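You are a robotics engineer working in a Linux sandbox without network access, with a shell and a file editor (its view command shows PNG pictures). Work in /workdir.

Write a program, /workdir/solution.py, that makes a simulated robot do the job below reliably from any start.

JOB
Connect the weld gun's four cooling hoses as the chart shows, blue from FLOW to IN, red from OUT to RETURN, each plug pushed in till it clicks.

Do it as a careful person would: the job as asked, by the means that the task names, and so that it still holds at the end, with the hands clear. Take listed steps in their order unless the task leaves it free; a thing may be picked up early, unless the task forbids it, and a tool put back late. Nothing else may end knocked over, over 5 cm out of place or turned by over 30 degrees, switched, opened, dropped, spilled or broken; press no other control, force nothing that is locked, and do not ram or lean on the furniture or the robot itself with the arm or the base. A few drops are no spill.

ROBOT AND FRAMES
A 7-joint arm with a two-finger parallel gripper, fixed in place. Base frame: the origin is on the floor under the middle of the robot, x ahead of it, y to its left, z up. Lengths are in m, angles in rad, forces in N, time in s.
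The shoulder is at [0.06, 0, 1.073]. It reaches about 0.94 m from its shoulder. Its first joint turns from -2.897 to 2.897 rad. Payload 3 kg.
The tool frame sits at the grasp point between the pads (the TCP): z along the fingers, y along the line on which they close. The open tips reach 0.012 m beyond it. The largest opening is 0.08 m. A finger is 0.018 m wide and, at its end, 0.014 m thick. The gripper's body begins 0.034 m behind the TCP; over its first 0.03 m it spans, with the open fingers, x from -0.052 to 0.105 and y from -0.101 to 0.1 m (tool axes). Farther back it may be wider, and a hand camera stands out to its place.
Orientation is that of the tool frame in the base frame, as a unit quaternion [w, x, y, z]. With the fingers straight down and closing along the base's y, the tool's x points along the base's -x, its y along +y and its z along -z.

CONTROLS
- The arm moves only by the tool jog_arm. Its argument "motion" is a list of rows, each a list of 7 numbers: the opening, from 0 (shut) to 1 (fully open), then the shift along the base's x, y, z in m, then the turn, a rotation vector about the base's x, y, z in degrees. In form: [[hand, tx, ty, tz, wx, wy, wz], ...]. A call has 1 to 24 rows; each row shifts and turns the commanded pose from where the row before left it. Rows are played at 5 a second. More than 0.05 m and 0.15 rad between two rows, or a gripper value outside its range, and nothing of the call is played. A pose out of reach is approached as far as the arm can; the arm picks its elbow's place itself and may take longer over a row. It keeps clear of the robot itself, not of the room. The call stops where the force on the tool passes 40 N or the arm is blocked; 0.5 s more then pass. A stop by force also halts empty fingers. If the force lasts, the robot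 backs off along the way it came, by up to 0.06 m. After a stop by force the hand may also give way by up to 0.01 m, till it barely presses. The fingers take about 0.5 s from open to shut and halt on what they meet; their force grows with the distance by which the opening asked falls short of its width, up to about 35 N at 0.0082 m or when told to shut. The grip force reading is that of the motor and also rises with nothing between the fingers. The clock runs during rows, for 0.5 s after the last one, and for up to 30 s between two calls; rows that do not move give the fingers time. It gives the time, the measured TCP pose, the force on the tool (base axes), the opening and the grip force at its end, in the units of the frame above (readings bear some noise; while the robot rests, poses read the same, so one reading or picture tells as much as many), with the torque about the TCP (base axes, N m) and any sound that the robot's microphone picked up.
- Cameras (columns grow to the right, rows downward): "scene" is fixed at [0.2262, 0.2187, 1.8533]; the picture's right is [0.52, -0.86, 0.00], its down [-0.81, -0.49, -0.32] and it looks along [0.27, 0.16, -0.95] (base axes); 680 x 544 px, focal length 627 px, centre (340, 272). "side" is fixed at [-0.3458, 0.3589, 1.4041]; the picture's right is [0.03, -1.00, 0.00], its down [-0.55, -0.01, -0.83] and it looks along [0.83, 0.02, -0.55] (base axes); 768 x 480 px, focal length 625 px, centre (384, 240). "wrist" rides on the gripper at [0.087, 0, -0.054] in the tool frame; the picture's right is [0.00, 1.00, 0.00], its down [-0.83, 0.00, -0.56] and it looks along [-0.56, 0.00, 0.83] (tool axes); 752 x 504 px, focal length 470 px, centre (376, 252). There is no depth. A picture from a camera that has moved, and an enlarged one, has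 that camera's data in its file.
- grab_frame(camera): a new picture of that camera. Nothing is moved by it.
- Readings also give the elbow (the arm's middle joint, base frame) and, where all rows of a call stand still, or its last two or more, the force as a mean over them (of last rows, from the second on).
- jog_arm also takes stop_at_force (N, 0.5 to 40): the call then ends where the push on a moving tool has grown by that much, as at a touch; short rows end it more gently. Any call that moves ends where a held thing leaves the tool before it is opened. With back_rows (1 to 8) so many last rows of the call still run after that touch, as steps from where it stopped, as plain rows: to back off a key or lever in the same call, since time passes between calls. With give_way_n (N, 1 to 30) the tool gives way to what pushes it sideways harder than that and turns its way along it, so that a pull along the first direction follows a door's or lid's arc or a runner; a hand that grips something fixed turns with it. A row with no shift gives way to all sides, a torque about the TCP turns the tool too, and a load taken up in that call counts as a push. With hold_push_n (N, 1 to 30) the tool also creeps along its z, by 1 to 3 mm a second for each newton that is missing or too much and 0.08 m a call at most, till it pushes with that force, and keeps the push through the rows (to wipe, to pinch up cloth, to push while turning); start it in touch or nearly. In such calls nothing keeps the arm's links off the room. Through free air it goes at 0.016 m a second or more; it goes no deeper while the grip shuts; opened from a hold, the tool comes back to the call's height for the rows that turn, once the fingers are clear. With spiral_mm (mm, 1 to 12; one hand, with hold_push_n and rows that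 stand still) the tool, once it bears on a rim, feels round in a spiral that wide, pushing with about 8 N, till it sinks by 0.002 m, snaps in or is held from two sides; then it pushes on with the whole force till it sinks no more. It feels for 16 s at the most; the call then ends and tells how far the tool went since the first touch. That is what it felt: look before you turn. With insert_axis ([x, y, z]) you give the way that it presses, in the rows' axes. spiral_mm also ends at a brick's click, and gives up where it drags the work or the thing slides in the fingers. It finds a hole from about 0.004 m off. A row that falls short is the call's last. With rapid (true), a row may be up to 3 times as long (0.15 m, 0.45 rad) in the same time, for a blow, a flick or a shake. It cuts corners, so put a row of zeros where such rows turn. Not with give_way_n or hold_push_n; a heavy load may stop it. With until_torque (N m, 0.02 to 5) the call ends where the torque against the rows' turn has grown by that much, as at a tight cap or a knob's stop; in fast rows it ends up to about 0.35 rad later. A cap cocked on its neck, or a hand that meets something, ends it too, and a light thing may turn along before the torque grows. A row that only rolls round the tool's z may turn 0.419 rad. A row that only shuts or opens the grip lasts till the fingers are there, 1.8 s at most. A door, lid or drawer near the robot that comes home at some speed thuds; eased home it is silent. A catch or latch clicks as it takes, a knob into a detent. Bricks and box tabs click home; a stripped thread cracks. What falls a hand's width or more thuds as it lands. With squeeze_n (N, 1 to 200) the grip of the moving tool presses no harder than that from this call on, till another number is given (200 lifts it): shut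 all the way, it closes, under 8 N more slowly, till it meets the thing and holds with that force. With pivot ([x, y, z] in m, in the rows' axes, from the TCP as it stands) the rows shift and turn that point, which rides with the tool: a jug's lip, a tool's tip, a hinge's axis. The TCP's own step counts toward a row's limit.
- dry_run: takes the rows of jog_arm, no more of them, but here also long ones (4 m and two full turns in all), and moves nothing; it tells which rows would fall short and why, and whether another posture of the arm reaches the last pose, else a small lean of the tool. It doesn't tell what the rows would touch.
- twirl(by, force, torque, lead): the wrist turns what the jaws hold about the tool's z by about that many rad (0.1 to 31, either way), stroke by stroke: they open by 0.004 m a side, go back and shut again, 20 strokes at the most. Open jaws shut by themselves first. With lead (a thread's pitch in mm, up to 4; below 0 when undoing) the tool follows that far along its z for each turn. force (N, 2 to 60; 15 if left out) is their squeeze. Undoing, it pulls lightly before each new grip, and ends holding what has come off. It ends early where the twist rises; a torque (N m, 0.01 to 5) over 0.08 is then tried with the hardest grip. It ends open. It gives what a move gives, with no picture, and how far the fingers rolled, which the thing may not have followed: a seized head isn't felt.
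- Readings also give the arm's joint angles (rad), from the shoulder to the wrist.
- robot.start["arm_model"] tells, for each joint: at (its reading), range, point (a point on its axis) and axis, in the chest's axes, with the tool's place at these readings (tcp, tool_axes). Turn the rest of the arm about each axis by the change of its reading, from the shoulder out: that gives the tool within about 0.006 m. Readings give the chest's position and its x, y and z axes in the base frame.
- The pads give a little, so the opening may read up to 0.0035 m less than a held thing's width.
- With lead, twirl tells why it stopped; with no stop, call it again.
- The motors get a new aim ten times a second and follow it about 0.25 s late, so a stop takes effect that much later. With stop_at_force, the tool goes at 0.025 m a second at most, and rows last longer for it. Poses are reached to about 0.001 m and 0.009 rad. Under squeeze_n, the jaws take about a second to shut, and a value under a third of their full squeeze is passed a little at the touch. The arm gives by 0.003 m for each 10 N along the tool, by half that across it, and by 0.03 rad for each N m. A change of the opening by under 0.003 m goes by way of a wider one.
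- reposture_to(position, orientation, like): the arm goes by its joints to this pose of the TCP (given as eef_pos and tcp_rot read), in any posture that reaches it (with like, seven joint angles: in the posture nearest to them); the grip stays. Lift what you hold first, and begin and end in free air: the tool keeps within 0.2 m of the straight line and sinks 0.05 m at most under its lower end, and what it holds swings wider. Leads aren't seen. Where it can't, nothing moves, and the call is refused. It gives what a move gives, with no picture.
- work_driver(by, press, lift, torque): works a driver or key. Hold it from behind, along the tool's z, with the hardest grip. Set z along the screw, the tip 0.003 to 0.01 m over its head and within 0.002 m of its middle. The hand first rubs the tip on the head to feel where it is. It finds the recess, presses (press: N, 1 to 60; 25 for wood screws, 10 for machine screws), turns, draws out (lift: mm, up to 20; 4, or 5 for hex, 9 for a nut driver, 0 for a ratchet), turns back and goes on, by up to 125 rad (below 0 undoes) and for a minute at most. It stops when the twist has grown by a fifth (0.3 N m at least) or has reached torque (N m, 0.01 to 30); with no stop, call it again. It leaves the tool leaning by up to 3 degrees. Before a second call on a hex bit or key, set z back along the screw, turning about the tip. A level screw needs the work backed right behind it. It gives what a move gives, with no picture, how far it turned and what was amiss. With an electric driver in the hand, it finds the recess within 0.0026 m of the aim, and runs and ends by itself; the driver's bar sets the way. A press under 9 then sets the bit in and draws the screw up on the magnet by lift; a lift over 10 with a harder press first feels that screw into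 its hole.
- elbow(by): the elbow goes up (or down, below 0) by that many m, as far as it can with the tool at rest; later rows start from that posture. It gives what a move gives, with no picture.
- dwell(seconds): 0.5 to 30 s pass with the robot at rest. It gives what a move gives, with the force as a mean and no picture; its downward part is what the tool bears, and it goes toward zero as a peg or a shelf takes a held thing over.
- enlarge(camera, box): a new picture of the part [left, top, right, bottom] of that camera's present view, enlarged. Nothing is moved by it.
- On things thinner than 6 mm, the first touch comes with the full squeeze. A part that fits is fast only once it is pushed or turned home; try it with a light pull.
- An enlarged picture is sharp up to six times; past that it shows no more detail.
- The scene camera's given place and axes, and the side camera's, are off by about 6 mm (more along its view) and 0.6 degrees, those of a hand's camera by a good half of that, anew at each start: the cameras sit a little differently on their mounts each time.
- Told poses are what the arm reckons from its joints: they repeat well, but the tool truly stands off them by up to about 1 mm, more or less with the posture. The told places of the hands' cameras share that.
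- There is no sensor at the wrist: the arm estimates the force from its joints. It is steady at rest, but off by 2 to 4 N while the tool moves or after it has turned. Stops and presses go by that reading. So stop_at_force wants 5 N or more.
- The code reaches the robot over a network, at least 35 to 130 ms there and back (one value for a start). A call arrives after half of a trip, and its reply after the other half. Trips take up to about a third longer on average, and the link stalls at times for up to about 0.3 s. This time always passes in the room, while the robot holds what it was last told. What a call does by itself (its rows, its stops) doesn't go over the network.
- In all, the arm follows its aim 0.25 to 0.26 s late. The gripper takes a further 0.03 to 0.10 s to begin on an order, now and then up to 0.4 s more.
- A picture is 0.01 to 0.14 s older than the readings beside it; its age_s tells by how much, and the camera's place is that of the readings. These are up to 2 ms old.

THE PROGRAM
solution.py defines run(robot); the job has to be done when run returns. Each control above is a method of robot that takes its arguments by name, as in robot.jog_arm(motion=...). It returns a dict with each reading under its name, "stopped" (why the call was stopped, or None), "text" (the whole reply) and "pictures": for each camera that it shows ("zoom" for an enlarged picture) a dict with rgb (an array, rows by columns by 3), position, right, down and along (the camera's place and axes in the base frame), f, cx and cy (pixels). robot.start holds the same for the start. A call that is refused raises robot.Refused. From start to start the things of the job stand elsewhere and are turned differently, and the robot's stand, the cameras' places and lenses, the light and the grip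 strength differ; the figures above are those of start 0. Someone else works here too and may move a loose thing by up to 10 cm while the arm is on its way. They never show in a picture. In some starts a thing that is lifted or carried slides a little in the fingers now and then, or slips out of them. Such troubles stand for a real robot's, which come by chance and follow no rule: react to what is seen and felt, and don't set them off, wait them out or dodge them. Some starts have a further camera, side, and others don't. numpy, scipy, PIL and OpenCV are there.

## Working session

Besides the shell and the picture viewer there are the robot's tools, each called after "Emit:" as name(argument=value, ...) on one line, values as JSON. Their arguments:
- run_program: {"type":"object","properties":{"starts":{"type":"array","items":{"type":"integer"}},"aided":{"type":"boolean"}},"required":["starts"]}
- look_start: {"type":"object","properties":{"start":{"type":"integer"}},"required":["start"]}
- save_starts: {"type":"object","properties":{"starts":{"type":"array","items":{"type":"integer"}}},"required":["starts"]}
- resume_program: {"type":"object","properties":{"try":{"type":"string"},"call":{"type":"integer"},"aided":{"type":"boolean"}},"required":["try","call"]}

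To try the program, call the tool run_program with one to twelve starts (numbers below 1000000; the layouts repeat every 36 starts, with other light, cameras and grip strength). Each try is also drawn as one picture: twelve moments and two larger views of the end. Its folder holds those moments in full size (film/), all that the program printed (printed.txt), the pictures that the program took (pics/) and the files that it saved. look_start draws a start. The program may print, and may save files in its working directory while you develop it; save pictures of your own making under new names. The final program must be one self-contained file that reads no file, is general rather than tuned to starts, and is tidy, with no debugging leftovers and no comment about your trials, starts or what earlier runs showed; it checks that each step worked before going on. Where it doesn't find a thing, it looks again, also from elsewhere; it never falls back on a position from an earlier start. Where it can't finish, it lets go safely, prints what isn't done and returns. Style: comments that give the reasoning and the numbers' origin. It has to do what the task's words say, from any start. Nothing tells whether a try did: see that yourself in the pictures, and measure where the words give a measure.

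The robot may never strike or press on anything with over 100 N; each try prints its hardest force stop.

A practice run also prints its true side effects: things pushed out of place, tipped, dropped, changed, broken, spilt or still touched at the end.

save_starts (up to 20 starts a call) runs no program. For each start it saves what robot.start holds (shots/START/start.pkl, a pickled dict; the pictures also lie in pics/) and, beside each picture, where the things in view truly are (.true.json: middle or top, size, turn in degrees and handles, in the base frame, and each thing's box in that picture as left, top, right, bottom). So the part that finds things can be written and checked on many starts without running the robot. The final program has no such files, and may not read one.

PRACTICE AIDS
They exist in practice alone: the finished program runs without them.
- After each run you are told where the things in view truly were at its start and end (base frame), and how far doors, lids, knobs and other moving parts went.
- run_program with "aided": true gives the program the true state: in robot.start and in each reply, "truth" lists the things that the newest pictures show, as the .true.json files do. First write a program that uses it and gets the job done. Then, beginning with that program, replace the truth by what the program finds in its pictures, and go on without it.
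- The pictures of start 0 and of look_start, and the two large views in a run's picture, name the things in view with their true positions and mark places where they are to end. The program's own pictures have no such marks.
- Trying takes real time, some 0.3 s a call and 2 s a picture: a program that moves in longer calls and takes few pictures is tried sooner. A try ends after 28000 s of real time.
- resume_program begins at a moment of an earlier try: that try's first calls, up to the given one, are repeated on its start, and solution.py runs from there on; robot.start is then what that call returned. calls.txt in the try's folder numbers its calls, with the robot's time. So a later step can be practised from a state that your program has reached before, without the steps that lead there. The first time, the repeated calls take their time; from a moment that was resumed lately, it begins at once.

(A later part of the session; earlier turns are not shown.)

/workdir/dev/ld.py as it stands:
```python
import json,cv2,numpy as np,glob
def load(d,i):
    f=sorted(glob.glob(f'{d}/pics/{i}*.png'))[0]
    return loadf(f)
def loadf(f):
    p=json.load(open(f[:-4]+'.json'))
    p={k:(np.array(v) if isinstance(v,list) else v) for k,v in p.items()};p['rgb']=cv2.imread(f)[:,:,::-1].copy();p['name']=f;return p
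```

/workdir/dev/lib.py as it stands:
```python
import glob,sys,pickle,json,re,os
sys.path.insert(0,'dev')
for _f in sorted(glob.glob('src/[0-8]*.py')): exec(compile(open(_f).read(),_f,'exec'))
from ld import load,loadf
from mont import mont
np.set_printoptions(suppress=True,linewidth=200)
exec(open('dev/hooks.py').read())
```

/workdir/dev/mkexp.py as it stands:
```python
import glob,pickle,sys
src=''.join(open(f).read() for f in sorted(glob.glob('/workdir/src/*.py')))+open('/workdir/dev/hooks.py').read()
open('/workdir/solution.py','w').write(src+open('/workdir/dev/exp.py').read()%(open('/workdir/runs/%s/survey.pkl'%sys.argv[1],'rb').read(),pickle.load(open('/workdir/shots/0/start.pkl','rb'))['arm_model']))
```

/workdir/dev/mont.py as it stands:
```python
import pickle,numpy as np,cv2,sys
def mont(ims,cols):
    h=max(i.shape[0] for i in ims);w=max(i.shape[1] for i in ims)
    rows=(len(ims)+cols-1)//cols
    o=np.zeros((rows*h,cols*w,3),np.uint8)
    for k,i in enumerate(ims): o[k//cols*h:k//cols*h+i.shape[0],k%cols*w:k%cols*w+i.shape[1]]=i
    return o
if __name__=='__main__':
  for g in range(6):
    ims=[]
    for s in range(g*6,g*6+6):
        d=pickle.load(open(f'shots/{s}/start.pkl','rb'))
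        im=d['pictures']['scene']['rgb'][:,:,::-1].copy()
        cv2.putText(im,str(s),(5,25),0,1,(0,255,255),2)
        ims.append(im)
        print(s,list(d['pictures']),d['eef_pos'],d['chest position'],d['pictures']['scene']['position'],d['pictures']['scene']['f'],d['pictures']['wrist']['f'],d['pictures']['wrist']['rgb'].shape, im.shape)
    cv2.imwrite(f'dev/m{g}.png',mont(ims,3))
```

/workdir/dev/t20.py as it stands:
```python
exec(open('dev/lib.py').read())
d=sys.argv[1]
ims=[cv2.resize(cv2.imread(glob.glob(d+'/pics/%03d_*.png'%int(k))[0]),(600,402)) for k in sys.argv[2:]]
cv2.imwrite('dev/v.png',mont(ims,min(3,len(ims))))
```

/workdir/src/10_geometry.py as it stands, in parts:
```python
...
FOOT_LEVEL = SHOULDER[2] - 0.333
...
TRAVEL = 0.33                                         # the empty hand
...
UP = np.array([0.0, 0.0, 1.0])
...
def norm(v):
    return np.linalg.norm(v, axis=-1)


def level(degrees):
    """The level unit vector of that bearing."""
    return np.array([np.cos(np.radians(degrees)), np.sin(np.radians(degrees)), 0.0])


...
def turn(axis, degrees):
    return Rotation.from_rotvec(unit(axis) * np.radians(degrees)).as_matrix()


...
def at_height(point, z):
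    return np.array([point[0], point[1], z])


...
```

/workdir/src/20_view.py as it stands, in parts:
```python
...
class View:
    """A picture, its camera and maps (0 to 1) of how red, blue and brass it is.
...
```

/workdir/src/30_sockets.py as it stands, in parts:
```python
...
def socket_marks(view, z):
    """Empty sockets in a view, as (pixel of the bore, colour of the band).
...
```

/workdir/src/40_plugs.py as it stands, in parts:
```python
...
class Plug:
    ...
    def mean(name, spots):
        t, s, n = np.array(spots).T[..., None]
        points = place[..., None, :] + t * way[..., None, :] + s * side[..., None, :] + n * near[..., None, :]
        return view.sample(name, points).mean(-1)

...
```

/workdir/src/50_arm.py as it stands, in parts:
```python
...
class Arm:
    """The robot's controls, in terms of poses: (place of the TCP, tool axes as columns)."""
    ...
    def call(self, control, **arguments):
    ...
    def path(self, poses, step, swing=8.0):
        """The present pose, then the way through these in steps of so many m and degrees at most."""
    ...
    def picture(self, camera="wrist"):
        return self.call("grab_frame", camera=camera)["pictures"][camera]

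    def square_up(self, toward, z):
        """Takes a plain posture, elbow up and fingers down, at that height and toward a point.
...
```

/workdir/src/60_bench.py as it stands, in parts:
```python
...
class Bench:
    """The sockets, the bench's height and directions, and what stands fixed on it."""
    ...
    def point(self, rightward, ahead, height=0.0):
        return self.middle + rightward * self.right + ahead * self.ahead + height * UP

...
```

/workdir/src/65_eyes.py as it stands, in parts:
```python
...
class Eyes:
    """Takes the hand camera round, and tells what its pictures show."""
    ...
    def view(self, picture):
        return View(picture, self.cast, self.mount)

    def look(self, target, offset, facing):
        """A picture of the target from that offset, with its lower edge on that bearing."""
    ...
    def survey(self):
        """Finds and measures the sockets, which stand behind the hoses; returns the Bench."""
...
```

View /workdir/runs/030_start22/film.png

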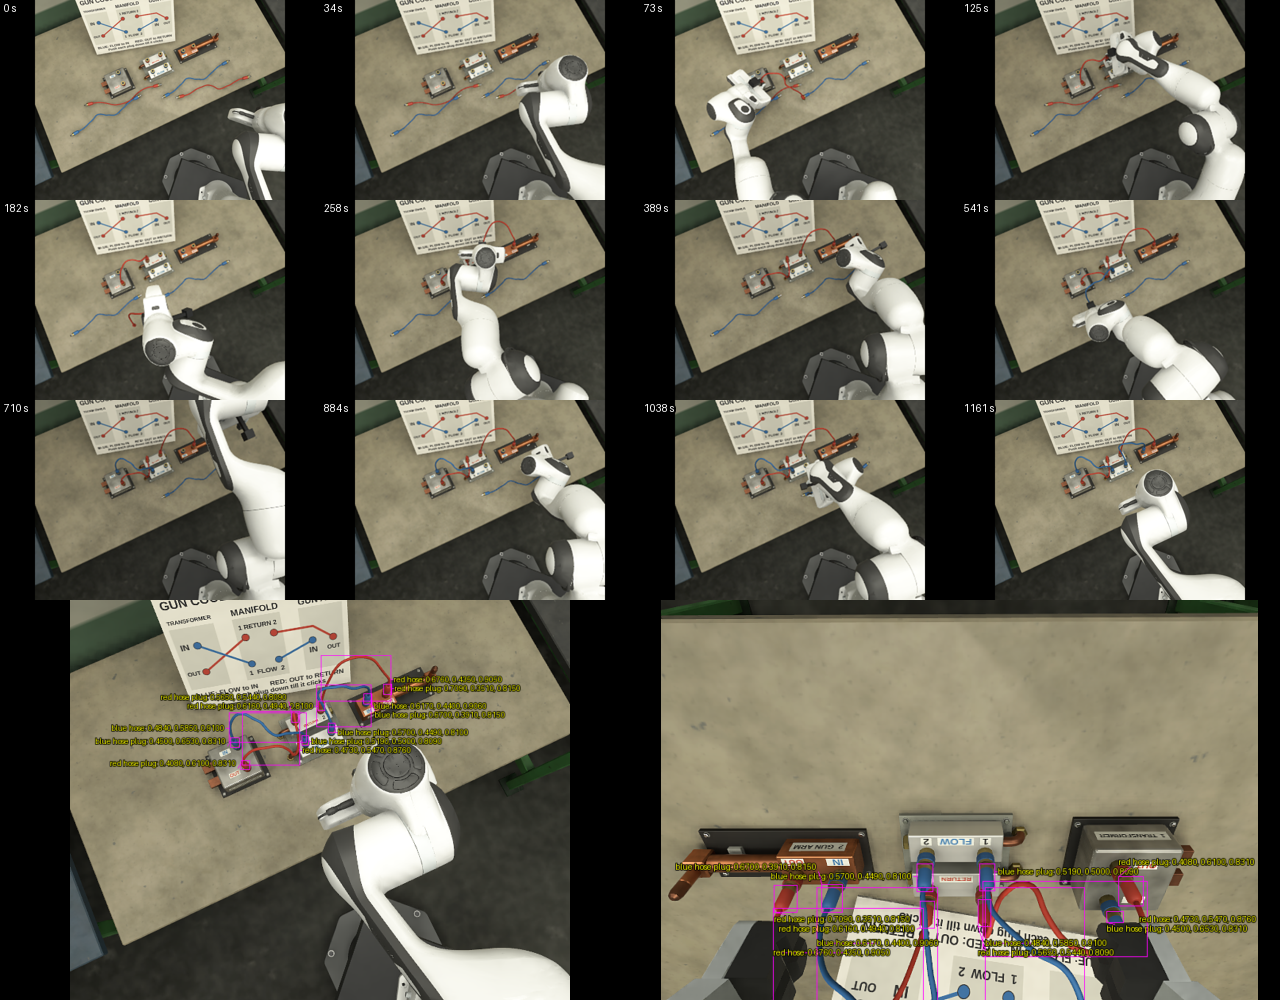

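```bash
cd /workdir && grep -H survey runs/030_*/log.txt runs/024_*/log.txt | cut -c6-; for d in runs/030_* runs/024_*; do echo -n "$d y:"; grep -o ' y [-0-9.]*' $d/log.txt | awk '{s+=$2;n++} END{printf "%.2f  ", s/n}'; grep SEAT $d/log.txt | sed 's/.*\] \[\([-0-9.]*\), \([-0-9.]*\), \([-0-9.]*\)\] \[.*/\1 \2 \3/' | awk '{printf "(%.1f %.1f %.0f)", $1*1000,$2*1000,$3*1000} END{print ""}'; done; grep -B1 SEAT runs/030_start22/log.txt | cut -c1-120 | grep -v '^--'
```

```text
030_start17/log.txt: survey [0.6031 0.4607 0.7405] -135.0 [-2.4 -2.8  0.6 -2.9  5.4 -4.8] 4 [0.01 0.02]
030_start21/log.txt: survey [0.6022 0.3889 0.7379] -135.1 [-2.3 -0.7 -2.8 -3.7  7.4  5.1] 4 [-0.04 -0.03]
030_start22/log.txt: survey [0.5663 0.4949 0.7408] -134.9 [ 0.5 -1.3 -0.   5.2  5.7 -1.6] 5 [-0.01  0.04]
030_start23/log.txt: survey [0.6386 0.4258 0.7408] -135.0 [ 1.8 -0.4  7.  -1.1 -1.2 -0.6] 5 [0.03 0.03]
030_start24/log.txt: survey [0.6021 0.4611 0.7401] -134.9 [-4.2  3.4  4.   1.1  0.4 -4.8] 5 [0.03 0.03]
030_start26/log.txt: survey [0.6025 0.4612 0.7405] -135.0 [-1.5 -0.5 -9.7 -1.8 -0.6  5.9] 5 [0.06 0.05]
030_start27/log.txt: survey [0.6028 0.4613 0.7406] -135.0 [-0.6 -1.1 -2.   6.3 -3.6  0.3] 5 [0.05 0.01]
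030_start30/log.txt: survey [0.5668 0.4958 0.741 ] -135.0 [-0.4  4.5 -0.6  4.6  4.4 -4.6] 5 [0.03 0.07]
024_start12/log.txt: survey [0.5674 0.3548 0.7411] -135.0 [ 1.1 -5.2  1.8 -4.6  3.4 -6.6] 5 [ 0.01 -0.01]
024_start13/log.txt: survey [0.532  0.4614 0.7416] -135.0 [-2.8 -0.7 -2.3 -1.3  1.8  1.1] 5 [-0.03 -0.01]
024_start15/log.txt: survey [0.5298 0.4613 0.7399] -134.8 [-2.   1.1 -3.5  2.8  6.6  2.6] 5 [ 0.03 -0.01]
024_start17/log.txt: survey [0.6031 0.4607 0.7406] -135.0 [-2.4 -2.7  0.6 -2.7  5.6 -4.7] 4 [0.01 0.02]
024_start18/log.txt: survey [0.6722 0.4612 0.7409] -134.9 [ 3.   2.2 -1.6  2.8  2.3 -2.7] 5 [0.05 0.03]
024_start19/log.txt: survey [0.5299 0.5323 0.7406] -134.9 [  2.9   0.8  -1.1   5.5 -11.6  -3.7] 4 [-0.03 -0.04]
024_start20/log.txt: survey [0.5313 0.4606 0.7412] -135.0 [ 1.8  0.4 -6.3  1.7  3.3 -3.9] 4 [-0.    0.02]
024_start9/log.txt: survey [0.5319 0.5319 0.7403] -135.0 [ 3.   2.2 -2.2 -1.6  0.7  1.9] 5 [0.03 0.05]
runs/030_start17 y:-0.72  (-0.7 0.2 -7)(0.0 -0.3 -6)(0.0 -0.3 -6)(1.1 -3.5 -10)(1.1 -2.6 -10)(0.3 -0.2 -12)(-0.3 0.3 -6)(0.0 -0.3 -9)(-0.4 -0.2 -12)
runs/030_start21 y:-1.50  (0.1 1.1 -6)(0.0 0.8 -12)(-1.8 3.7 -14)(4.0 3.1 -13)(-1.2 2.8 -14)(2.1 -0.2 -14)(0.3 3.8 -14)(1.2 3.5 -14)
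runs/030_start22 y:-1.55  (0.5 1.4 -6)(-0.1 -0.2 -6)(-1.7 2.9 -14)(-2.6 -0.2 -5)(2.1 -1.7 -10)(1.9 -2.2 -9)(2.0 -0.2 -9)(3.1 -1.1 -12)(2.3 -0.7 -13)(-0.7 1.9 -14)(-0.3 0.4 -6)(1.0 -2.0 -9)(0.5 -2.4 -9)(0.6 -2.0 -8)(0.1 -2.3 -10)(0.2 -0.3 -6)
runs/030_start23 y:-0.38  (-0.3 -0.7 -6)(-0.2 -0.3 -9)(0.0 -0.3 -6)(-0.3 0.0 -6)(0.0 -0.3 -6)(0.0 0.3 -9)(-0.3 0.0 -6)(1.6 0.0 -6)
runs/030_start24 y:-0.26  (0.0 0.3 -9)(0.5 -0.1 -6)(0.3 -0.4 -6)(-0.3 -0.4 -9)(0.0 -0.3 -6)(-0.4 0.2 -6)(1.4 -1.9 -13)(0.0 0.3 -6)
runs/030_start26 y:-0.12  (-0.3 0.3 -6)(-0.2 -0.1 -6)(0.5 -0.2 -9)(-0.1 -0.3 -6)(0.1 -0.3 -6)(-0.6 -0.8 -6)(-0.5 -0.5 -7)(0.0 -0.4 -11)
runs/030_start27 y:0.48  (0.0 -1.0 -6)(0.0 -0.1 -6)(0.0 -0.5 -9)(-0.2 0.0 -6)(0.0 -0.1 -6)(-0.3 -0.1 -9)(-1.5 -0.9 -6)(0.2 -0.3 -9)
runs/030_start30 y:-0.16  (0.2 -1.1 -6)(0.0 -0.3 -6)(0.2 0.2 -7)(-0.3 0.1 -6)(0.0 -0.2 -9)(-0.2 0.2 -6)(0.4 -0.3 -7)(0.1 0.2 -7)
runs/024_start12 y:-0.29  (-0.6 0.3 -10)(-0.6 -0.4 -7)(0.1 0.2 -6)(0.2 1.2 -6)(-0.1 0.2 -6)(-0.3 0.3 -10)(1.0 -0.2 -7)(0.4 -0.1 -6)
runs/024_start13 y:-0.12  (-0.3 0.4 -9)(-0.3 -0.2 -6)(-0.2 -0.1 -6)(-0.2 -0.3 -6)(-0.1 0.2 -7)(-0.4 0.2 -6)(0.0 -0.3 -6)(-0.1 -0.2 -9)
runs/024_start15 y:-0.44  (3.4 -0.7 -14)(0.1 -0.1 -9)(0.5 -0.2 -6)(-0.2 -0.1 -9)(0.4 -0.3 -6)(3.0 -0.4 -14)(0.0 -0.4 -6)(-0.9 -0.3 -5)
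runs/024_start17 y:-0.60  (-0.4 0.1 -6)(0.4 -0.2 -6)(0.1 -0.4 -9)(-0.6 0.1 -6)(0.2 -0.3 -6)(-0.4 0.1 -6)(-0.1 0.0 -1)(0.1 0.1 -3)(0.0 0.0 -4)(-0.1 -0.3 -6)(-0.9 -0.1 -10)
runs/024_start18 y:-0.41  (-0.2 0.0 -6)(0.2 -0.3 -6)(0.4 -0.3 -6)(0.0 0.2 -6)(-0.1 -0.2 -6)(-0.2 0.2 -6)(0.0 -0.1 -6)(0.1 0.0 -7)
runs/024_start19 y:0.11  (-0.4 -0.1 -6)(0.2 -0.2 -6)(0.3 -0.5 -6)(-0.2 0.0 -6)(0.1 0.0 -6)(-0.2 0.2 -9)(-0.1 -0.3 -6)(-0.1 -0.3 -6)
runs/024_start20 y:-0.12  (-0.3 -0.1 -6)(0.4 -0.3 -6)(0.7 0.1 -6)(-1.3 -1.4 -2)(-1.6 -0.4 -3)(0.0 -0.2 -9)(0.0 -0.4 -6)(-0.1 0.0 -9)(0.1 -0.3 -9)(-1.1 -1.1 -2)(-0.1 -0.1 -9)
runs/024_start9 y:-0.36  (-0.4 0.1 -6)(0.2 -0.1 -9)(-1.6 2.2 -14)(-0.3 -0.2 -9)(0.0 0.0 -6)(-0.4 0.6 -9)(-0.7 1.1 -5)(-0.2 -0.3 -6)
   hold 48 slant 40.5 back 19.1 shallow 8.1 y -1.5 res 0.63 0.015 [-1.1 -1.2  2.   1.5  0.2  1.   1.6]
   SEAT transformer OUT [ 1.4  1.1 -0.6] [0.0005, 0.0014, -0.0064] [9.4, 1.2, 2.0]
   hold 74 slant 42.1 back 21.6 shallow 6.4 y -1.4 res 0.21 0.015 [ 0.2  0.9  0.6  1.5  0.5  0.7 -1.8]
   SEAT RETURN 1 [ 0.1  1.3 -1.2] [-0.0001, -0.0002, -0.006] [-0.7, 1.9, -0.4]
   hold 112 slant 32.9 back 19.6 shallow 9.8 y -1.2 res 0.17 0.0146 [ 2.8 -1.5 -1.8  1.1 -0.4  1.3 -1.6]
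   SEAT gun OUT [-0.8  3.1 -0.7] [-0.0017, 0.0029, -0.0142] [4.0, 8.1, 0.6]
   hold 138 slant 40.0 back 20.9 shallow 7.9 y -1.6 res 0.11 0.015 [ 1.   0.9 -0.   1.6  1.4 -0.4 -1. ]
   SEAT RETURN 2 [-2.1 -0.4 14.1] [-0.0026, -0.0002, -0.0046] [3.5, -0.3, 3.8]
   hold 144 slant 40.0 back 20.6 shallow 8.6 y -1.7 res 0.09 0.015 [ 1.1  0.9 -0.2  1.7  1.2 -0.4 -0.7]
   SEAT RETURN 2 [1.1 0.8 3.6] [0.0021, -0.0017, -0.0103] [3.7, 1.4, 1.0]
   hold 151 slant 36.8 back 20.4 shallow 8.9 y -1.4 res 0.16 0.015 [ 1.6  1.2 -0.9  1.6  1.9  0.1 -0.8]
   SEAT RETURN 2 [1.5 0.8 4.5] [0.0019, -0.0022, -0.0094] [5.0, 1.1, 1.7]
   hold 179 slant 46.3 back 20.0 shallow 8.2 y -1.1 res 0.13 0.015 [ 1.4  1.  -0.6  1.7  1.2 -0.1 -0.4]
   SEAT RETURN 2 [1.7 1.2 4. ] [0.002, -0.0002, -0.0094] [3.6, 0.8, 2.8]
   hold 184 slant 46.5 back 20.1 shallow 8.8 y -1.6 res 0.03 0.0151 [ 1.4  1.  -0.6  1.7  1.2 -0.  -0.4]
   SEAT RETURN 2 [2.2 1.6 1.5] [0.0031, -0.0011, -0.0121] [5.5, -1.7, 0.3]
   hold 189 slant 46.7 back 20.3 shallow 8.5 y -1.7 res 0.04 0.0151 [ 1.4  1.  -0.6  1.7  1.3 -0.  -0.4]
   SEAT RETURN 2 [2.1 1.3 0.7] [0.0023, -0.0007, -0.0128] [5.0, -1.8, 2.4]
   hold 262 slant 40.8 back 19.9 shallow 9.1 y -1.3 res 0.17 0.0148 [ 2.9 -1.1 -2.1  2.  -0.   0.3 -1.4]
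   SEAT FLOW 1 [-0.6  1.7 -1.5] [-0.0007, 0.0019, -0.0139] [5.3, 3.9, 2.2]
   hold 287 slant 39.8 back 20.0 shallow 3.7 y -1.8 res 0.06 0.0152 [ 1.5  1.1 -0.5  1.  -0.4  1.3  1.9]
   SEAT transformer IN [ 1.3  1.  -0.1] [-0.0003, 0.0004, -0.0063] [3.6, -4.2, 2.8]
   hold 481 slant 38.1 back 20.3 shallow 8.1 y -1.3 res 0.14 0.0147 [ 1.7  0.9 -0.9  2.  -0.4  0.3  1.8]
   SEAT FLOW 2 [ 0.2 -0.2  2.8] [0.001, -0.002, -0.0094] [10.0, 1.9, 1.2]
   hold 486 slant 39.8 back 20.3 shallow 8.6 y -1.4 res 0.15 0.0146 [ 1.8  1.  -1.   2.  -0.3  0.3  1.7]
   SEAT FLOW 2 [ 0.7 -0.2  1.7] [0.0005, -0.0024, -0.0088] [8.9, 0.9, 1.4]
   hold 491 slant 40.0 back 20.4 shallow 8.8 y -1.6 res 0.14 0.0146 [ 1.7  1.  -1.   2.  -0.3  0.3  1.7]
   SEAT FLOW 2 [ 1.1 -0.3  3.4] [0.0006, -0.002, -0.008] [8.8, 1.2, 2.0]
   hold 529 slant 45.2 back 20.4 shallow 6.6 y -1.6 res 0.06 0.0151 [ 1.5  0.8 -0.8  1.9 -0.6  0.4  1.8]
   SEAT FLOW 2 [ 1.2 -0.3  1. ] [0.0001, -0.0023, -0.0101] [7.3, 0.4, 2.0]
   hold 554 slant 37.9 back 19.7 shallow 4.6 y -1.4 res 0.05 0.0151 [ 0.7  0.7 -0.2  1.8  2.   0.5 -2.2]
   SEAT gun IN [ 0.8  1.  -0.3] [0.0002, -0.0003, -0.0061] [-1.1, -3.3, 1.0]
```

```bash
cd /workdir && cat > dev/t22.py <<'E'
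# cache survey marks
exec(open('dev/lib.py').read())
from multiprocessing import Pool
def one(d):
    s,mt,cast=pickle.load(open(d+'/survey.pkl','rb'))
    F=sorted(glob.glob(d+'/pics/*wrist.png'))[1:9];out=[]
    for f in F:
        p=loadf(f);v=View(p,cast);m=socket_marks(v,FOOT_LEVEL+.067)
        out.append((v.f,v.centre,v.told_place,v.told_axes,m,f))
    pickle.dump(out,open(d+'/marks.pkl','wb'))
D=[d for k in sys.argv[1:] for d in sorted(glob.glob('runs/%s_*'%k)) if not os.path.exists(d+'/marks.pkl')]
with Pool(4) as P: P.map(one,D)
E
python3 dev/t22.py 016 024 030; nproc; cat runs/030_start21/pics/012_wrist.json; ls shots/21/pics; python3 -c "
import json;d=json.load(open('shots/21/pics/'+[f for f in __import__('os').listdir('shots/21/pics') if 'scene.true' in f][0]));print(str(d)[:600])"; python3 dev/t20.py runs/030_start21 $(ls runs/030_start21/pics | grep wrist.png | sed -n '2,7p' | cut -c1-3)
```

```text
2
000_scene.json
000_scene.png
000_scene.true.json
000_side.json
000_side.png
000_side.true.json
000_wrist.json
000_wrist.png
000_wrist.true.json
{'time_s': 0.0, 'things': [{'name': 'blue hose', 'centre': [0.25, 0.474, 0.744], 'corners': [[0.363, 0.362, 0.748], [0.363, 0.362, 0.748], [0.152, 0.604, 0.748], [0.152, 0.604, 0.748]], 'top_z': 0.748, 'box': [227, 245, 272, 287]}, {'name': 'blue hose plug', 'centre': [0.139, 0.62, 0.748], 'size': [0.016, 0.016, 0.046], 'yaw': -138.0, 'tilt': 90, 'foot_top_z': [0.74, 0.756], 'box': [222, 239, 232, 249]}, {'name': 'blue hose plug', 'centre': [0.376, 0.347, 0.748], 'size': [0.016, 0.016, 0.046], 'yaw': -138.0, 'tilt': 90, 'foot_top_z': [0.74, 0.756], 'box': [270, 283, 284, 297]}, {'name': 'red hcat: runs/030_start21/pics/012_wrist.json: No such file or directory
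```

View /workdir/dev/v.png

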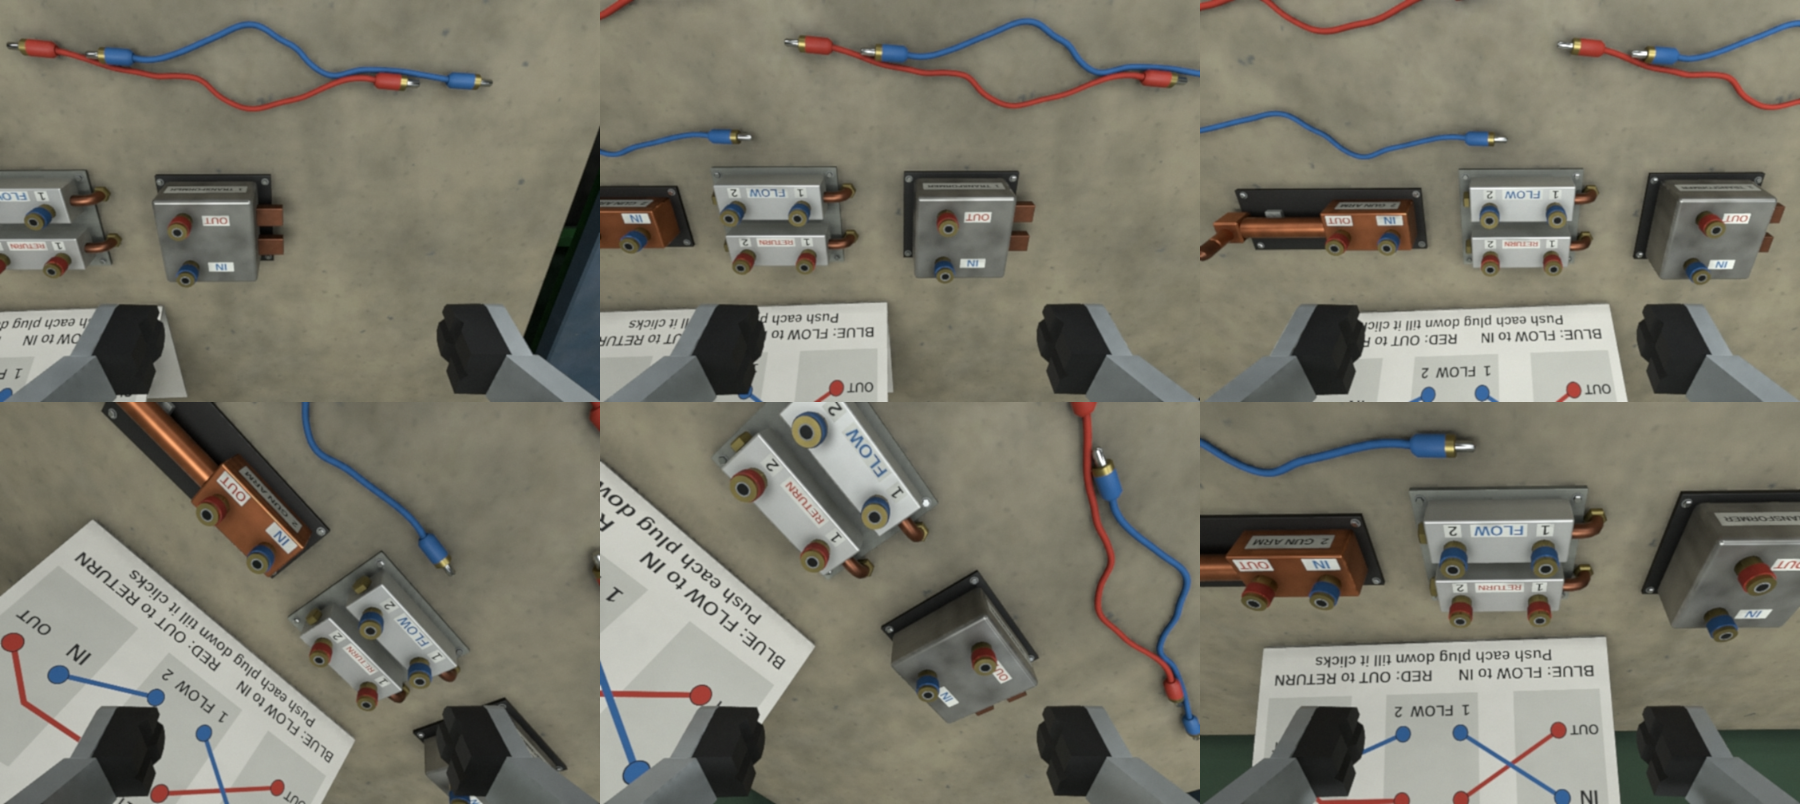

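```bash
cd /workdir && cat runs/030_start21/pics/$(ls runs/030_start21/pics | grep wrist.json | sed -n 5p); cat > dev/t23.py <<'E'
exec(open('dev/lib.py').read())
D=[d for k in sys.argv[1:] for d in sorted(glob.glob('runs/%s_*'%k))]
RIGHT,AHEAD=level(-45),level(45);A=np.array([RIGHT,AHEAD,UP])
S={d:pickle.load(open(d+'/survey.pkl','rb')) for d in D}
names=list(S[D[0]][0])
mid={d:np.round(A@Bench(S[d][0]).middle/.05)*.05*[1,1,0] for d in D}
rel=np.median([[A@S[d][0][n]-mid[d] for n in names] for d in D],0);print(names,(rel*1000).round(1).tolist())
for d in D:
    s,mt,cast=S[d];M=pickle.load(open(d+'/marks.pkl','rb'));P=np.array([s[n] for n in names]);T=(rel+mid[d])@A
    def proj(m,x,pts,e=np.zeros(6),k=(0,0)):
        f,c,pl,ax=m[:4];pl=pl+ax@x[:3]+e[:3];ax=ax@Rotation.from_rotvec(x[3:6]+e[3:]).as_matrix();l=(pts-pl)@ax;sl=l[...,:2]/l[...,2:]
        return c+f*sl*(1+k[0]+k[1]*(sl**2).sum(-1,keepdims=True))
    obs=[]
    for i,m in enumerate(M):
        px=proj(m,mt,P);o=[(int(norm(px-p).argmin()),p) for p,_ in m[4] if norm(px-p).min()<6]
        obs.append(([k for k,_ in o],np.array([p for _,p in o]).reshape(-1,2)))
    def fit(sp,lens):
        def err(x):
            pts=x[6:30].reshape(-1,3);e=x[32:].reshape(-1,6)
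            return np.concatenate([((proj(m,x,pts[k],e[i],x[30:32])-p)/.3).ravel() for i,(m,(k,p)) in enumerate(zip(M,obs))]+[x[:3]/.004,x[3:6]/.005,x[30:32]/lens,(e/([sp]*3+[sp*2]*3)).ravel()])
        r=least_squares(err,np.r_[mt,P.ravel(),0,0,np.zeros(48)],x_scale=.001,loss='soft_l1');n=sum(p.size for _,p in obs)
        E=(r.x[6:30].reshape(-1,3)-T)@A.T*1000
        return '%s max %.1f rms %.2f k %s'%(E.mean(0).round(1),norm(E).max(),.3*np.sqrt(np.mean(r.fun[:n]**2)),(r.x[30:32]*1000).round(0) if lens>1e-4 else '')
    print(d[5:],fit(1e-6,1e-6),'|',fit(1e-6,.02),'|',fit(3e-4,1e-6))
E
python3 dev/t23.py 016 024 030
```

```text
{"position": [0.6025, 0.1356, 1.0624], "right": [-0.9696, 0.0021, -0.2446], "down": [-0.1359, 0.8265, 0.5463], "along": [0.2033, 0.563, -0.8011], "f": 469.5, "cx": 376.0, "cy": 252.0, "age_s": 0.1}['FLOW 1', 'FLOW 2', 'RETURN 1', 'RETURN 2', 'gun IN', 'gun OUT', 'transformer IN', 'transformer OUT'] [[-36.1, -30.1, 801.7], [36.0, -30.1, 801.7], [-36.1, 33.8, 801.6], [36.0, 33.8, 801.6], [147.0, -0.0, 807.6], [202.9, -0.0, 807.5], [-193.1, 30.0, 823.7], [-193.1, -30.0, 823.7]]
016_start14 [ 0.1  0.7 -0. ] max 0.8 rms 0.10 k  | [ 0.1  0.8 -0.1] max 0.9 rms 0.09 k [1. 1.] | [ 0.1  0.8 -0.3] max 1.0 rms 0.04 k 
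016_start16 [-0.2 -0.5  0.8] max 1.4 rms 0.14 k  | [-0.2 -0.5  0.8] max 1.4 rms 0.14 k [-0.  0.] | [-0.2 -0.5  1. ] max 1.5 rms 0.03 k 
016_start4 [-0.3 -0.1 -0.4] max 1.0 rms 0.11 k  | [-0.3 -0.1 -0.5] max 1.0 rms 0.10 k [ 2. -2.] | [-0.3 -0.1 -0.3] max 0.6 rms 0.03 k 
016_start5 [-0.3  0.5 -0.3] max 0.8 rms 0.10 k  | [-0.3  0.5 -0.3] max 0.8 rms 0.09 k [ 1. -1.] | [-0.2  0.5 -0.3] max 0.8 rms 0.06 k 
016_start6 [-0.6 -0.   1.4] max 1.6 rms 0.16 k  | [-0.6  0.   1.3] max 1.5 rms 0.15 k [ 3. -2.] | [-0.6 -0.   1.8] max 2.0 rms 0.03 k 
016_start7 [-0.5 -0.6  0. ] max 0.9 rms 0.10 k  | [-0.4 -0.7  0.2] max 1.0 rms 0.09 k [-2. -1.] | [-0.4 -0.6 -0.2] max 0.9 rms 0.03 k 
024_start12 [0.4 0.2 0.4] max 0.7 rms 0.15 k  | [0.4 0.2 0.4] max 0.7 rms 0.15 k [1. 0.] | [0.4 0.2 0.7] max 0.9 rms 0.02 k 
024_start13 [-0.   0.5  1. ] max 1.3 rms 0.12 k  | [-0.   0.4  1.1] max 1.3 rms 0.10 k [-4.  2.] | [-0.   0.5  0.4] max 0.8 rms 0.04 k 
024_start15 [-1.5 -1.1 -0.7] max 2.2 rms 0.26 k  | [-1.5 -1.1 -0.8] max 2.2 rms 0.26 k [-0. -1.] | [-1.4 -1.1  0.1] max 2.1 rms 0.03 k 
024_start17 [ 0.7  0.4 -0.1] max 1.1 rms 0.18 k  | [0.7 0.4 0.2] max 1.1 rms 0.18 k [-2.  0.] | [ 0.8  0.4 -0.2] max 1.2 rms 0.04 k 
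024_start18 [-0.7 -0.5  0.2] max 1.2 rms 0.15 k  | [-0.7 -0.5  0.3] max 1.2 rms 0.15 k [-0. -0.] | [-0.7 -0.4 -0.1] max 1.0 rms 0.05 k 
024_start19 [-1.6 -0.7  0. ] max 1.9 rms 0.12 k  | [-1.6 -0.7  0.2] max 1.9 rms 0.12 k [-2.  1.] | [-1.7 -0.6 -0.4] max 1.9 rms 0.04 k 
024_start20 [ 0.  -0.5  0.5] max 1.1 rms 0.14 k  | [ 0.  -0.5  0.5] max 1.1 rms 0.14 k [ 0. -1.] | [ 0.  -0.5  0.4] max 1.0 rms 0.03 k 
024_start9 [ 0.1  0.4 -0.3] max 0.6 rms 0.13 k  | [ 0.1  0.4 -0.2] max 0.6 rms 0.13 k [-1. -0.] | [ 0.1  0.4 -0.2] max 0.7 rms 0.03 k 
030_start17 [ 0.8  0.4 -0.1] max 1.2 rms 0.16 k  | [ 0.8  0.4 -0. ] max 1.1 rms 0.16 k [-1.  0.] | [ 0.8  0.4 -0. ] max 1.1 rms 0.04 k 
030_start21 [ 0.9 -0.9 -2.8] max 3.3 rms 0.67 k  | [ 0.9 -1.  -2.7] max 3.2 rms 0.68 k [-0. -4.] | [ 0.9 -0.9 -2.2] max 3.1 rms 0.08 k 
030_start22 [ 0.6 -1.5  0. ] max 1.8 rms 0.34 k  | [ 0.6 -1.5  0. ] max 1.8 rms 0.35 k [-3.  7.] | [ 0.7 -1.6  0.5] max 2.1 rms 0.06 k 
030_start23 [0.5 0.7 0.2] max 1.0 rms 0.14 k  | [0.5 0.7 0.2] max 1.0 rms 0.14 k [-1.  1.] | [0.5 0.7 0.3] max 1.0 rms 0.03 k 
030_start24 [-0.2 -0.1 -0.5] max 0.7 rms 0.16 k  | [-0.2 -0.1 -0.6] max 0.7 rms 0.16 k [0. 0.] | [-0.2 -0.2 -0.5] max 0.7 rms 0.04 k 
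030_start26 [-0.   0.3 -0.2] max 0.5 rms 0.24 k  | [-0.   0.3 -0.1] max 0.5 rms 0.24 k [-1. -1.] | [-0.   0.2  0.2] max 0.4 rms 0.04 k 
030_start27 [0.1 0.6 0. ] max 0.8 rms 0.09 k  | [0.1 0.6 0. ] max 0.7 rms 0.09 k [-1. -1.] | [ 0.1  0.7 -0.1] max 0.9 rms 0.03 k 
030_start30 [ 0.3 -0.6  0.4] max 1.0 rms 0.15 k  | [ 0.3 -0.5  0.2] max 0.8 rms 0.15 k [1. 1.] | [ 0.3 -0.5 -0.2] max 0.8 rms 0.03 k 
```

```bash
cd /workdir && for d in runs/024_start15 runs/030_start{21,22,26,27,23} runs/016_start{14,5}; do echo -n "$d "; for f in $(ls $d/pics/*wrist.json | sed -n 2,9p); do grep -o '"age_s": [0-9.]*' $f | cut -d' ' -f2; done | tr '\n' ' '; echo; done; head -24 runs/030_start21/calls.txt | tr '\n' ';'; head -5 runs/030_start21/log.txt | cut -c1-200
```

```text
runs/024_start15 0.026 0.048 0.022 0.016 0.042 0.034 0.036 0.042 
runs/030_start21 0.114 0.115 0.118 0.1 0.115 0.101 0.124 0.113 
runs/030_start22 0.088 0.07 0.091 0.084 0.075 0.076 0.082 0.072 
runs/030_start26 0.093 0.071 0.102 0.074 0.082 0.083 0.098 0.075 
runs/030_start27 0.049 0.048 0.044 0.02 0.028 0.022 0.03 0.045 
runs/030_start23 0.039 0.029 0.019 0.048 0.042 0.021 0.033 0.033 
runs/016_start14 0.104 0.103 0.113 0.086 0.099 0.114 0.099 0.085 
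runs/016_start5 0.079 0.094 0.078 0.092 0.101 0.081 0.073 0.083 
1 0.1 s grab_frame;2 2.8 s reposture_to;3 4.5 s jog_arm;4 4.5 s grab_frame;5 6.2 s jog_arm;6 6.3 s grab_frame;7 7.9 s jog_arm;8 7.9 s grab_frame;9 10.6 s jog_arm;10 10.7 s grab_frame;11 12.6 s jog_arm;12 12.6 s grab_frame;13 15.0 s jog_arm;14 15.0 s grab_frame;15 17.4 s jog_arm;16 17.4 s grab_frame;17 19.4 s jog_arm;18 19.4 s grab_frame;19 21.5 s reposture_to;20 23.0 s jog_arm;21 23.1 s grab_frame;22 24.9 s jog_arm;23 24.9 s grab_frame;24 26.7 s jog_arm; survey [0.6022 0.3889 0.7379] -135.1 [-2.3 -0.7 -2.8 -3.7  7.4  5.1] 4 [-0.04 -0.03]
== ('red', 'transformer OUT', 'RETURN 1') 19.4
  look 1 call 26
     0 red [-424 -164    9] head 174 dip -1 sc 0.76 mate 1
     1 red [ -46 -200   11] head -10 dip -8 sc 0.75 mate 0
```

```bash
cd /workdir && cat > dev/exp.py <<'E'

def run(robot):
    s,mt,cast=pickle.loads(%r)
    am=%r
    b=Bench(s);arm=Arm(robot);e=Eyes(arm);e.cast=cast;z=.807;out=[]
    def shot(t,o,f):
        p=e.look(t,o,f);r1=dict(arm.reading);arm.call('dwell',seconds=.7);p2=arm.picture();r2=dict(arm.reading)
        rec=[]
        for pp,r in ((p,r1),(p2,r2)):
            v=e.view(pp);rec.append((v.f,v.centre,v.told_place,v.told_axes,socket_marks(v,z),r['joint angles'],r['eef_pos'],r['tcp_rot'],r['chest position'],r['chest axes']))
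        out.append(rec)
    for u in (-.17,0,.17): shot(b.point(u,-.03),.4*UP-.2*b.ahead,45)
    for u, side, rise in ((0.1, 1, 58), (-0.1, 1, 58), (0, 0, 42), (-0.1, -1, 58), (0.1, -1, 58)):
        toward = b.front + side * 55
        shot(at_height(b.point(u, 0), z), 0.3 * turn(level(toward - 90), rise) @ level(toward), toward + 180)
    pickle.dump(out,open('rec.pkl','wb'))
E
python3 dev/mkexp.py 030_start21
```

```text
(no output)
```

Emit:
resume_program(try="030_start21", call=2)

```text
start 21: the program ran to its end; ended at 31 s after 32 calls; force stops 0; side effects: none; picture: runs/031_start21/film.png
truly, at the start (base frame, m): blue hose middle [0.25, 0.474, 0.744]; blue hose plug middle [0.139, 0.62, 0.748], turned -138.0 degrees; blue hose plug middle [0.376, 0.347, 0.748], turned -138.0 degrees; red hose middle [0.32, 0.441, 0.744]; red hose plug middle [0.192, 0.568, 0.748], turned -138.0 degrees; red hose plug middle [0.423, 0.289, 0.748], turned -140.0 degrees; blue hose middle [0.68, 0.157, 0.744]; blue hose plug middle [0.556, 0.288, 0.748], turned -136.0 degrees; blue hose plug middle [0.804, 0.025, 0.748], turned -136.0 degrees; red hose middle [0.601, 0.069, 0.744]; red hose plug middle [0.46, 0.182, 0.748], turned -128.0 degrees; red hose plug middle [0.742, -0.046, 0.748], turned -128.0 degrees
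truly, at the end (base frame, m): blue hose middle [0.25, 0.474, 0.744]; blue hose plug middle [0.139, 0.62, 0.748], turned -138.0 degrees; blue hose plug middle [0.376, 0.347, 0.748], turned -138.0 degrees; red hose middle [0.32, 0.441, 0.744]; red hose plug middle [0.192, 0.568, 0.748], turned -138.0 degrees; red hose plug middle [0.423, 0.289, 0.748], turned -140.0 degrees; blue hose middle [0.68, 0.157, 0.744]; blue hose plug middle [0.556, 0.288, 0.748], turned -136.0 degrees; blue hose plug middle [0.804, 0.025, 0.748], turned -136.0 degrees; red hose middle [0.601, 0.069, 0.744]; red hose plug middle [0.46, 0.182, 0.748], turned -128.0 degrees; red hose plug middle [0.742, -0.046, 0.748], turned -128.0 degrees; hose chart middle [0.827, 0.502, 0.873], turned -43.0 degrees
```

```bash
cd /workdir && cat > dev/t24.py <<'E'
exec(open('dev/lib.py').read())
rec=pickle.load(open(sys.argv[1]+'/rec.pkl','rb'));s,mt,cast=pickle.load(open(sys.argv[2]+'/survey.pkl','rb'))
am=pickle.load(open('shots/%s/start.pkl'%sys.argv[2].split('start')[1],'rb'))['arm_model']
RIGHT,AHEAD=level(-45),level(45);A=np.array([RIGHT,AHEAD,UP])
names=['FLOW 1', 'FLOW 2', 'RETURN 1', 'RETURN 2', 'gun IN', 'gun OUT', 'transformer IN', 'transformer OUT']
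rel=np.array([[-36, -30, 801.5], [36.0, -30, 801.5], [-36, 34, 801.5], [36.0, 34, 801.5], [147.0, -0.0, 807.5], [203, -0.0, 807.5], [-193, 30.0, 823.5], [-193, -30.0, 823.5]])/1000
T=(rel+np.round(A@Bench(s).middle/.05)*.05*[1,1,0])@A;P=np.array([s[n] for n in names])
def chain(q):
    R=np.eye(3);t=np.zeros(3);out=[]
    for k in range(7):
        a=R@am['axis'][k];p=R@am['point'][k]+t;out.append((a,p+[0,0,1.073]))
        Q=Rotation.from_rotvec(a*(q[k]-am['at'][k])).as_matrix();R=Q@R;t=Q@(t-p)+p
    return np.array(out)
for r in rec: print(((r[1][2]-r[0][2])*1000).round(1),np.round(r[1][5],1),r[1][8],[ (norm(np.array([p for p,_ in r[1][4]])-p).min()).round(1).item() for p,_ in r[0][4]][:3])
for w in (0,1):
    M=[r[w] for r in rec];C=[chain(m[5]) for m in M]
    def proj(i,x,pts,dq=np.zeros(7)):
        f,c,pl,ax=M[i][:4];a,p=C[i][:,0],C[i][:,1]
        pl=pl+dq@np.cross(a,pl-p);ax=Rotation.from_rotvec(dq@a).as_matrix()@ax
        pl=pl+ax@x[:3];ax=ax@Rotation.from_rotvec(x[3:6]).as_matrix();l=(pts-pl)@ax
        return c+f*l[...,:2]/l[...,2:]
    obs=[]
    for i,m in enumerate(M):
        px=proj(i,mt,P);o=[(int(norm(px-p).argmin()),p) for p,_ in m[4] if norm(px-p).min()<6]
        obs.append(([k for k,_ in o],np.array([p for _,p in o]).reshape(-1,2)))
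    for sq,sp in ((1e-7,1),(.002,1),(.002,1e-4)):
        def err(x):
            pts=x[6:30].reshape(-1,3)
            return np.concatenate([((proj(i,x,pts[k],x[30:])-p)/.15).ravel() for i,(k,p) in enumerate(obs)]+[x[:3]/.004,x[3:6]/.005,x[30:]/sq,(pts-T).ravel()/sp])
        r=least_squares(err,np.r_[mt,P.ravel(),np.zeros(7)],x_scale=.001);n=sum(p.size for _,p in obs)
        E=(r.x[6:30].reshape(-1,3)-T)@A.T*1000
        print(w,'%s max %.1f rms %.2f'%(E.mean(0).round(1),norm(E).max(),.15*np.sqrt(np.mean(r.fun[:n]**2))),(r.x[:6]*1000).round(1),(r.x[30:]*1000).round(1))
E
python3 dev/t24.py runs/031_start21 runs/030_start21
```

```text
[-0.1 -0.1  0.1] [ 0.8 -0.   0.1  2.1  0.   1.2  0.1] [-0.0, 0.0, 1.0732] [0.3, 0.2, 0.3]
[-0.3  0.3  0. ] [ 0.7 -0.  -0.1  2.1 -0.   1.2 -0.2] [-0.0, 0.0, 1.0732] [0.7, 0.7, 0.5]
[-0.3  0.4  0. ] [ 0.5  0.2 -0.2  1.8 -0.   1.3 -0.5] [-0.0, 0.0, 1.0732] [0.9, 0.8, 0.6]
[ 0.  -0.1  0.3] [ 0.5  0.1 -0.1  2.2 -0.1  0.6 -1.1] [-0.0, 0.0, 1.0732] [0.5, 0.4, 0.3]
[ 0.1 -0.4 -0.1] [ 0.6  0.2  0.   2.  -0.1  0.9 -1. ] [-0.0, 0.0, 1.0732] [0.5, 0.6, 0.4]
[0.1 0.  0. ] [ 0.6  0.  -0.   2.4  0.1  0.5 -0.3] [-0.0, 0.0, 1.0732] [0.6, 0.5, 0.4]
[ 0.  -0.3  0. ] [ 0.9  0.2 -0.   2.   0.1  0.9  1. ] [-0.0, 0.0, 1.0732] [0.6, 0.5, 0.6]
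[-0.1  0.2  0. ] [ 0.7  0.3 -0.1  1.9  0.1  1.   0.7] [-0.0, 0.0, 1.0732] [0.5, 0.5, 0.5]
0 [ 0.7 -0.9 -2.1] max 3.1 rms 0.54 [-2.8 -0.4 -3.6 -3.8  8.8  4.7] [-0. -0.  0. -0.  0. -0. -0.]
0 [-0.4  0.2 -2.2] max 2.4 rms 0.10 [-0.8  0.5 -4.1 -1.4  3.5 -0.8] [ 0.   0.9  0.2 -0.4  4.5 -1.8  0. ]
0 [ 0.  0. -0.] max 0.2 rms 0.13 [-0.7  1.  -4.5 -1.4  3.2 -1.1] [-0.9 -1.7  0.3 -0.5  4.6  0.3  0.2]
1 [ 0.5 -1.  -1.8] max 2.8 rms 0.50 [-2.8 -0.3 -3.9 -3.9  9.1  4.9] [-0. -0.  0. -0.  0. -0.  0.]
1 [-1.1 -0.5 -1.5] max 2.1 rms 0.08 [-0.7  0.7 -4.5 -2.1  3.2 -0.2] [ 0.   0.6  0.8 -0.6  4.5  0.4 -0.7]
1 [ 0. -0.  0.] max 0.1 rms 0.09 [-0.6  0.8 -4.6 -2.1  3.1 -0.1] [-1.3 -1.7  0.6 -0.8  4.4  0.7 -0.7]
```

```bash
cd /workdir && python3 - <<'E'
s=open('dev/exp.py').read()
s=s.replace("    pickle.dump(out","""    def orb(u,side,rise,roll=0,dist=.3):
        toward = b.front + side
        shot(at_height(b.point(u, 0), z), dist * turn(level(toward - 90), rise) @ level(toward), toward + 180+roll)
    arm.square_up(b.middle,b.z+TRAVEL)
    orb(0,0,65,120,.36);orb(0,0,65,0,.55);orb(0,0,65,-120,.36)
    for sg in (1,-1):
        arm.square_up(b.middle,b.z+TRAVEL)
        orb(0,sg*70,38,0,.36)
        arm.call('elbow',by=-.15)
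        orb(0,sg*70,38,0,.36);orb(0,0,45);orb(0,-sg*40,50)
    pickle.dump(out""")
open('dev/exp.py','w').write(s)
E
python3 dev/mkexp.py 030_start22
```

```text
(no output)
```

Emit:
resume_program(try="030_start22", call=2)

```text
start 22: the program ran to its end; ended at 93 s after 81 calls; force stops 0; side effects: none; picture: runs/032_start22/film.png
truly, at the start (base frame, m): blue hose middle [0.239, 0.646, 0.744]; blue hose plug middle [0.099, 0.761, 0.748], turned -129.0 degrees; blue hose plug middle [0.378, 0.53, 0.748], turned 50.0 degrees; red hose middle [0.349, 0.594, 0.744]; red hose plug middle [0.259, 0.752, 0.748], turned -140.0 degrees; red hose plug middle [0.469, 0.456, 0.748], turned -144.0 degrees; blue hose middle [0.568, 0.282, 0.744]; blue hose plug middle [0.432, 0.4, 0.748], turned -130.0 degrees; blue hose plug middle [0.704, 0.162, 0.748], turned -130.0 degrees; red hose middle [0.559, 0.183, 0.744]; red hose plug middle [0.452, 0.329, 0.748], turned -143.0 degrees; red hose plug middle [0.665, 0.036, 0.748], turned -143.0 degrees
truly, at the end (base frame, m): blue hose middle [0.239, 0.646, 0.744]; blue hose plug middle [0.099, 0.761, 0.748], turned -129.0 degrees; blue hose plug middle [0.378, 0.53, 0.748], turned 50.0 degrees; red hose middle [0.349, 0.594, 0.744]; red hose plug middle [0.259, 0.752, 0.748], turned -140.0 degrees; red hose plug middle [0.469, 0.456, 0.748], turned -144.0 degrees; blue hose middle [0.568, 0.282, 0.744]; blue hose plug middle [0.432, 0.4, 0.748], turned -130.0 degrees; blue hose plug middle [0.704, 0.162, 0.748], turned -130.0 degrees; red hose middle [0.559, 0.183, 0.744]; red hose plug middle [0.452, 0.329, 0.748], turned -143.0 degrees; red hose plug middle [0.665, 0.036,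 0.748], turned -143.0 degrees; hose chart middle [0.706, 0.679, 0.873], turned -60.0 degrees
      call 69 82.6 elbow  {'out of reach, approached as far as the arm can': 'row 1'} [-0.6, -1.4, 0.7] [0.3683, 0.5014, 1.0047]
```

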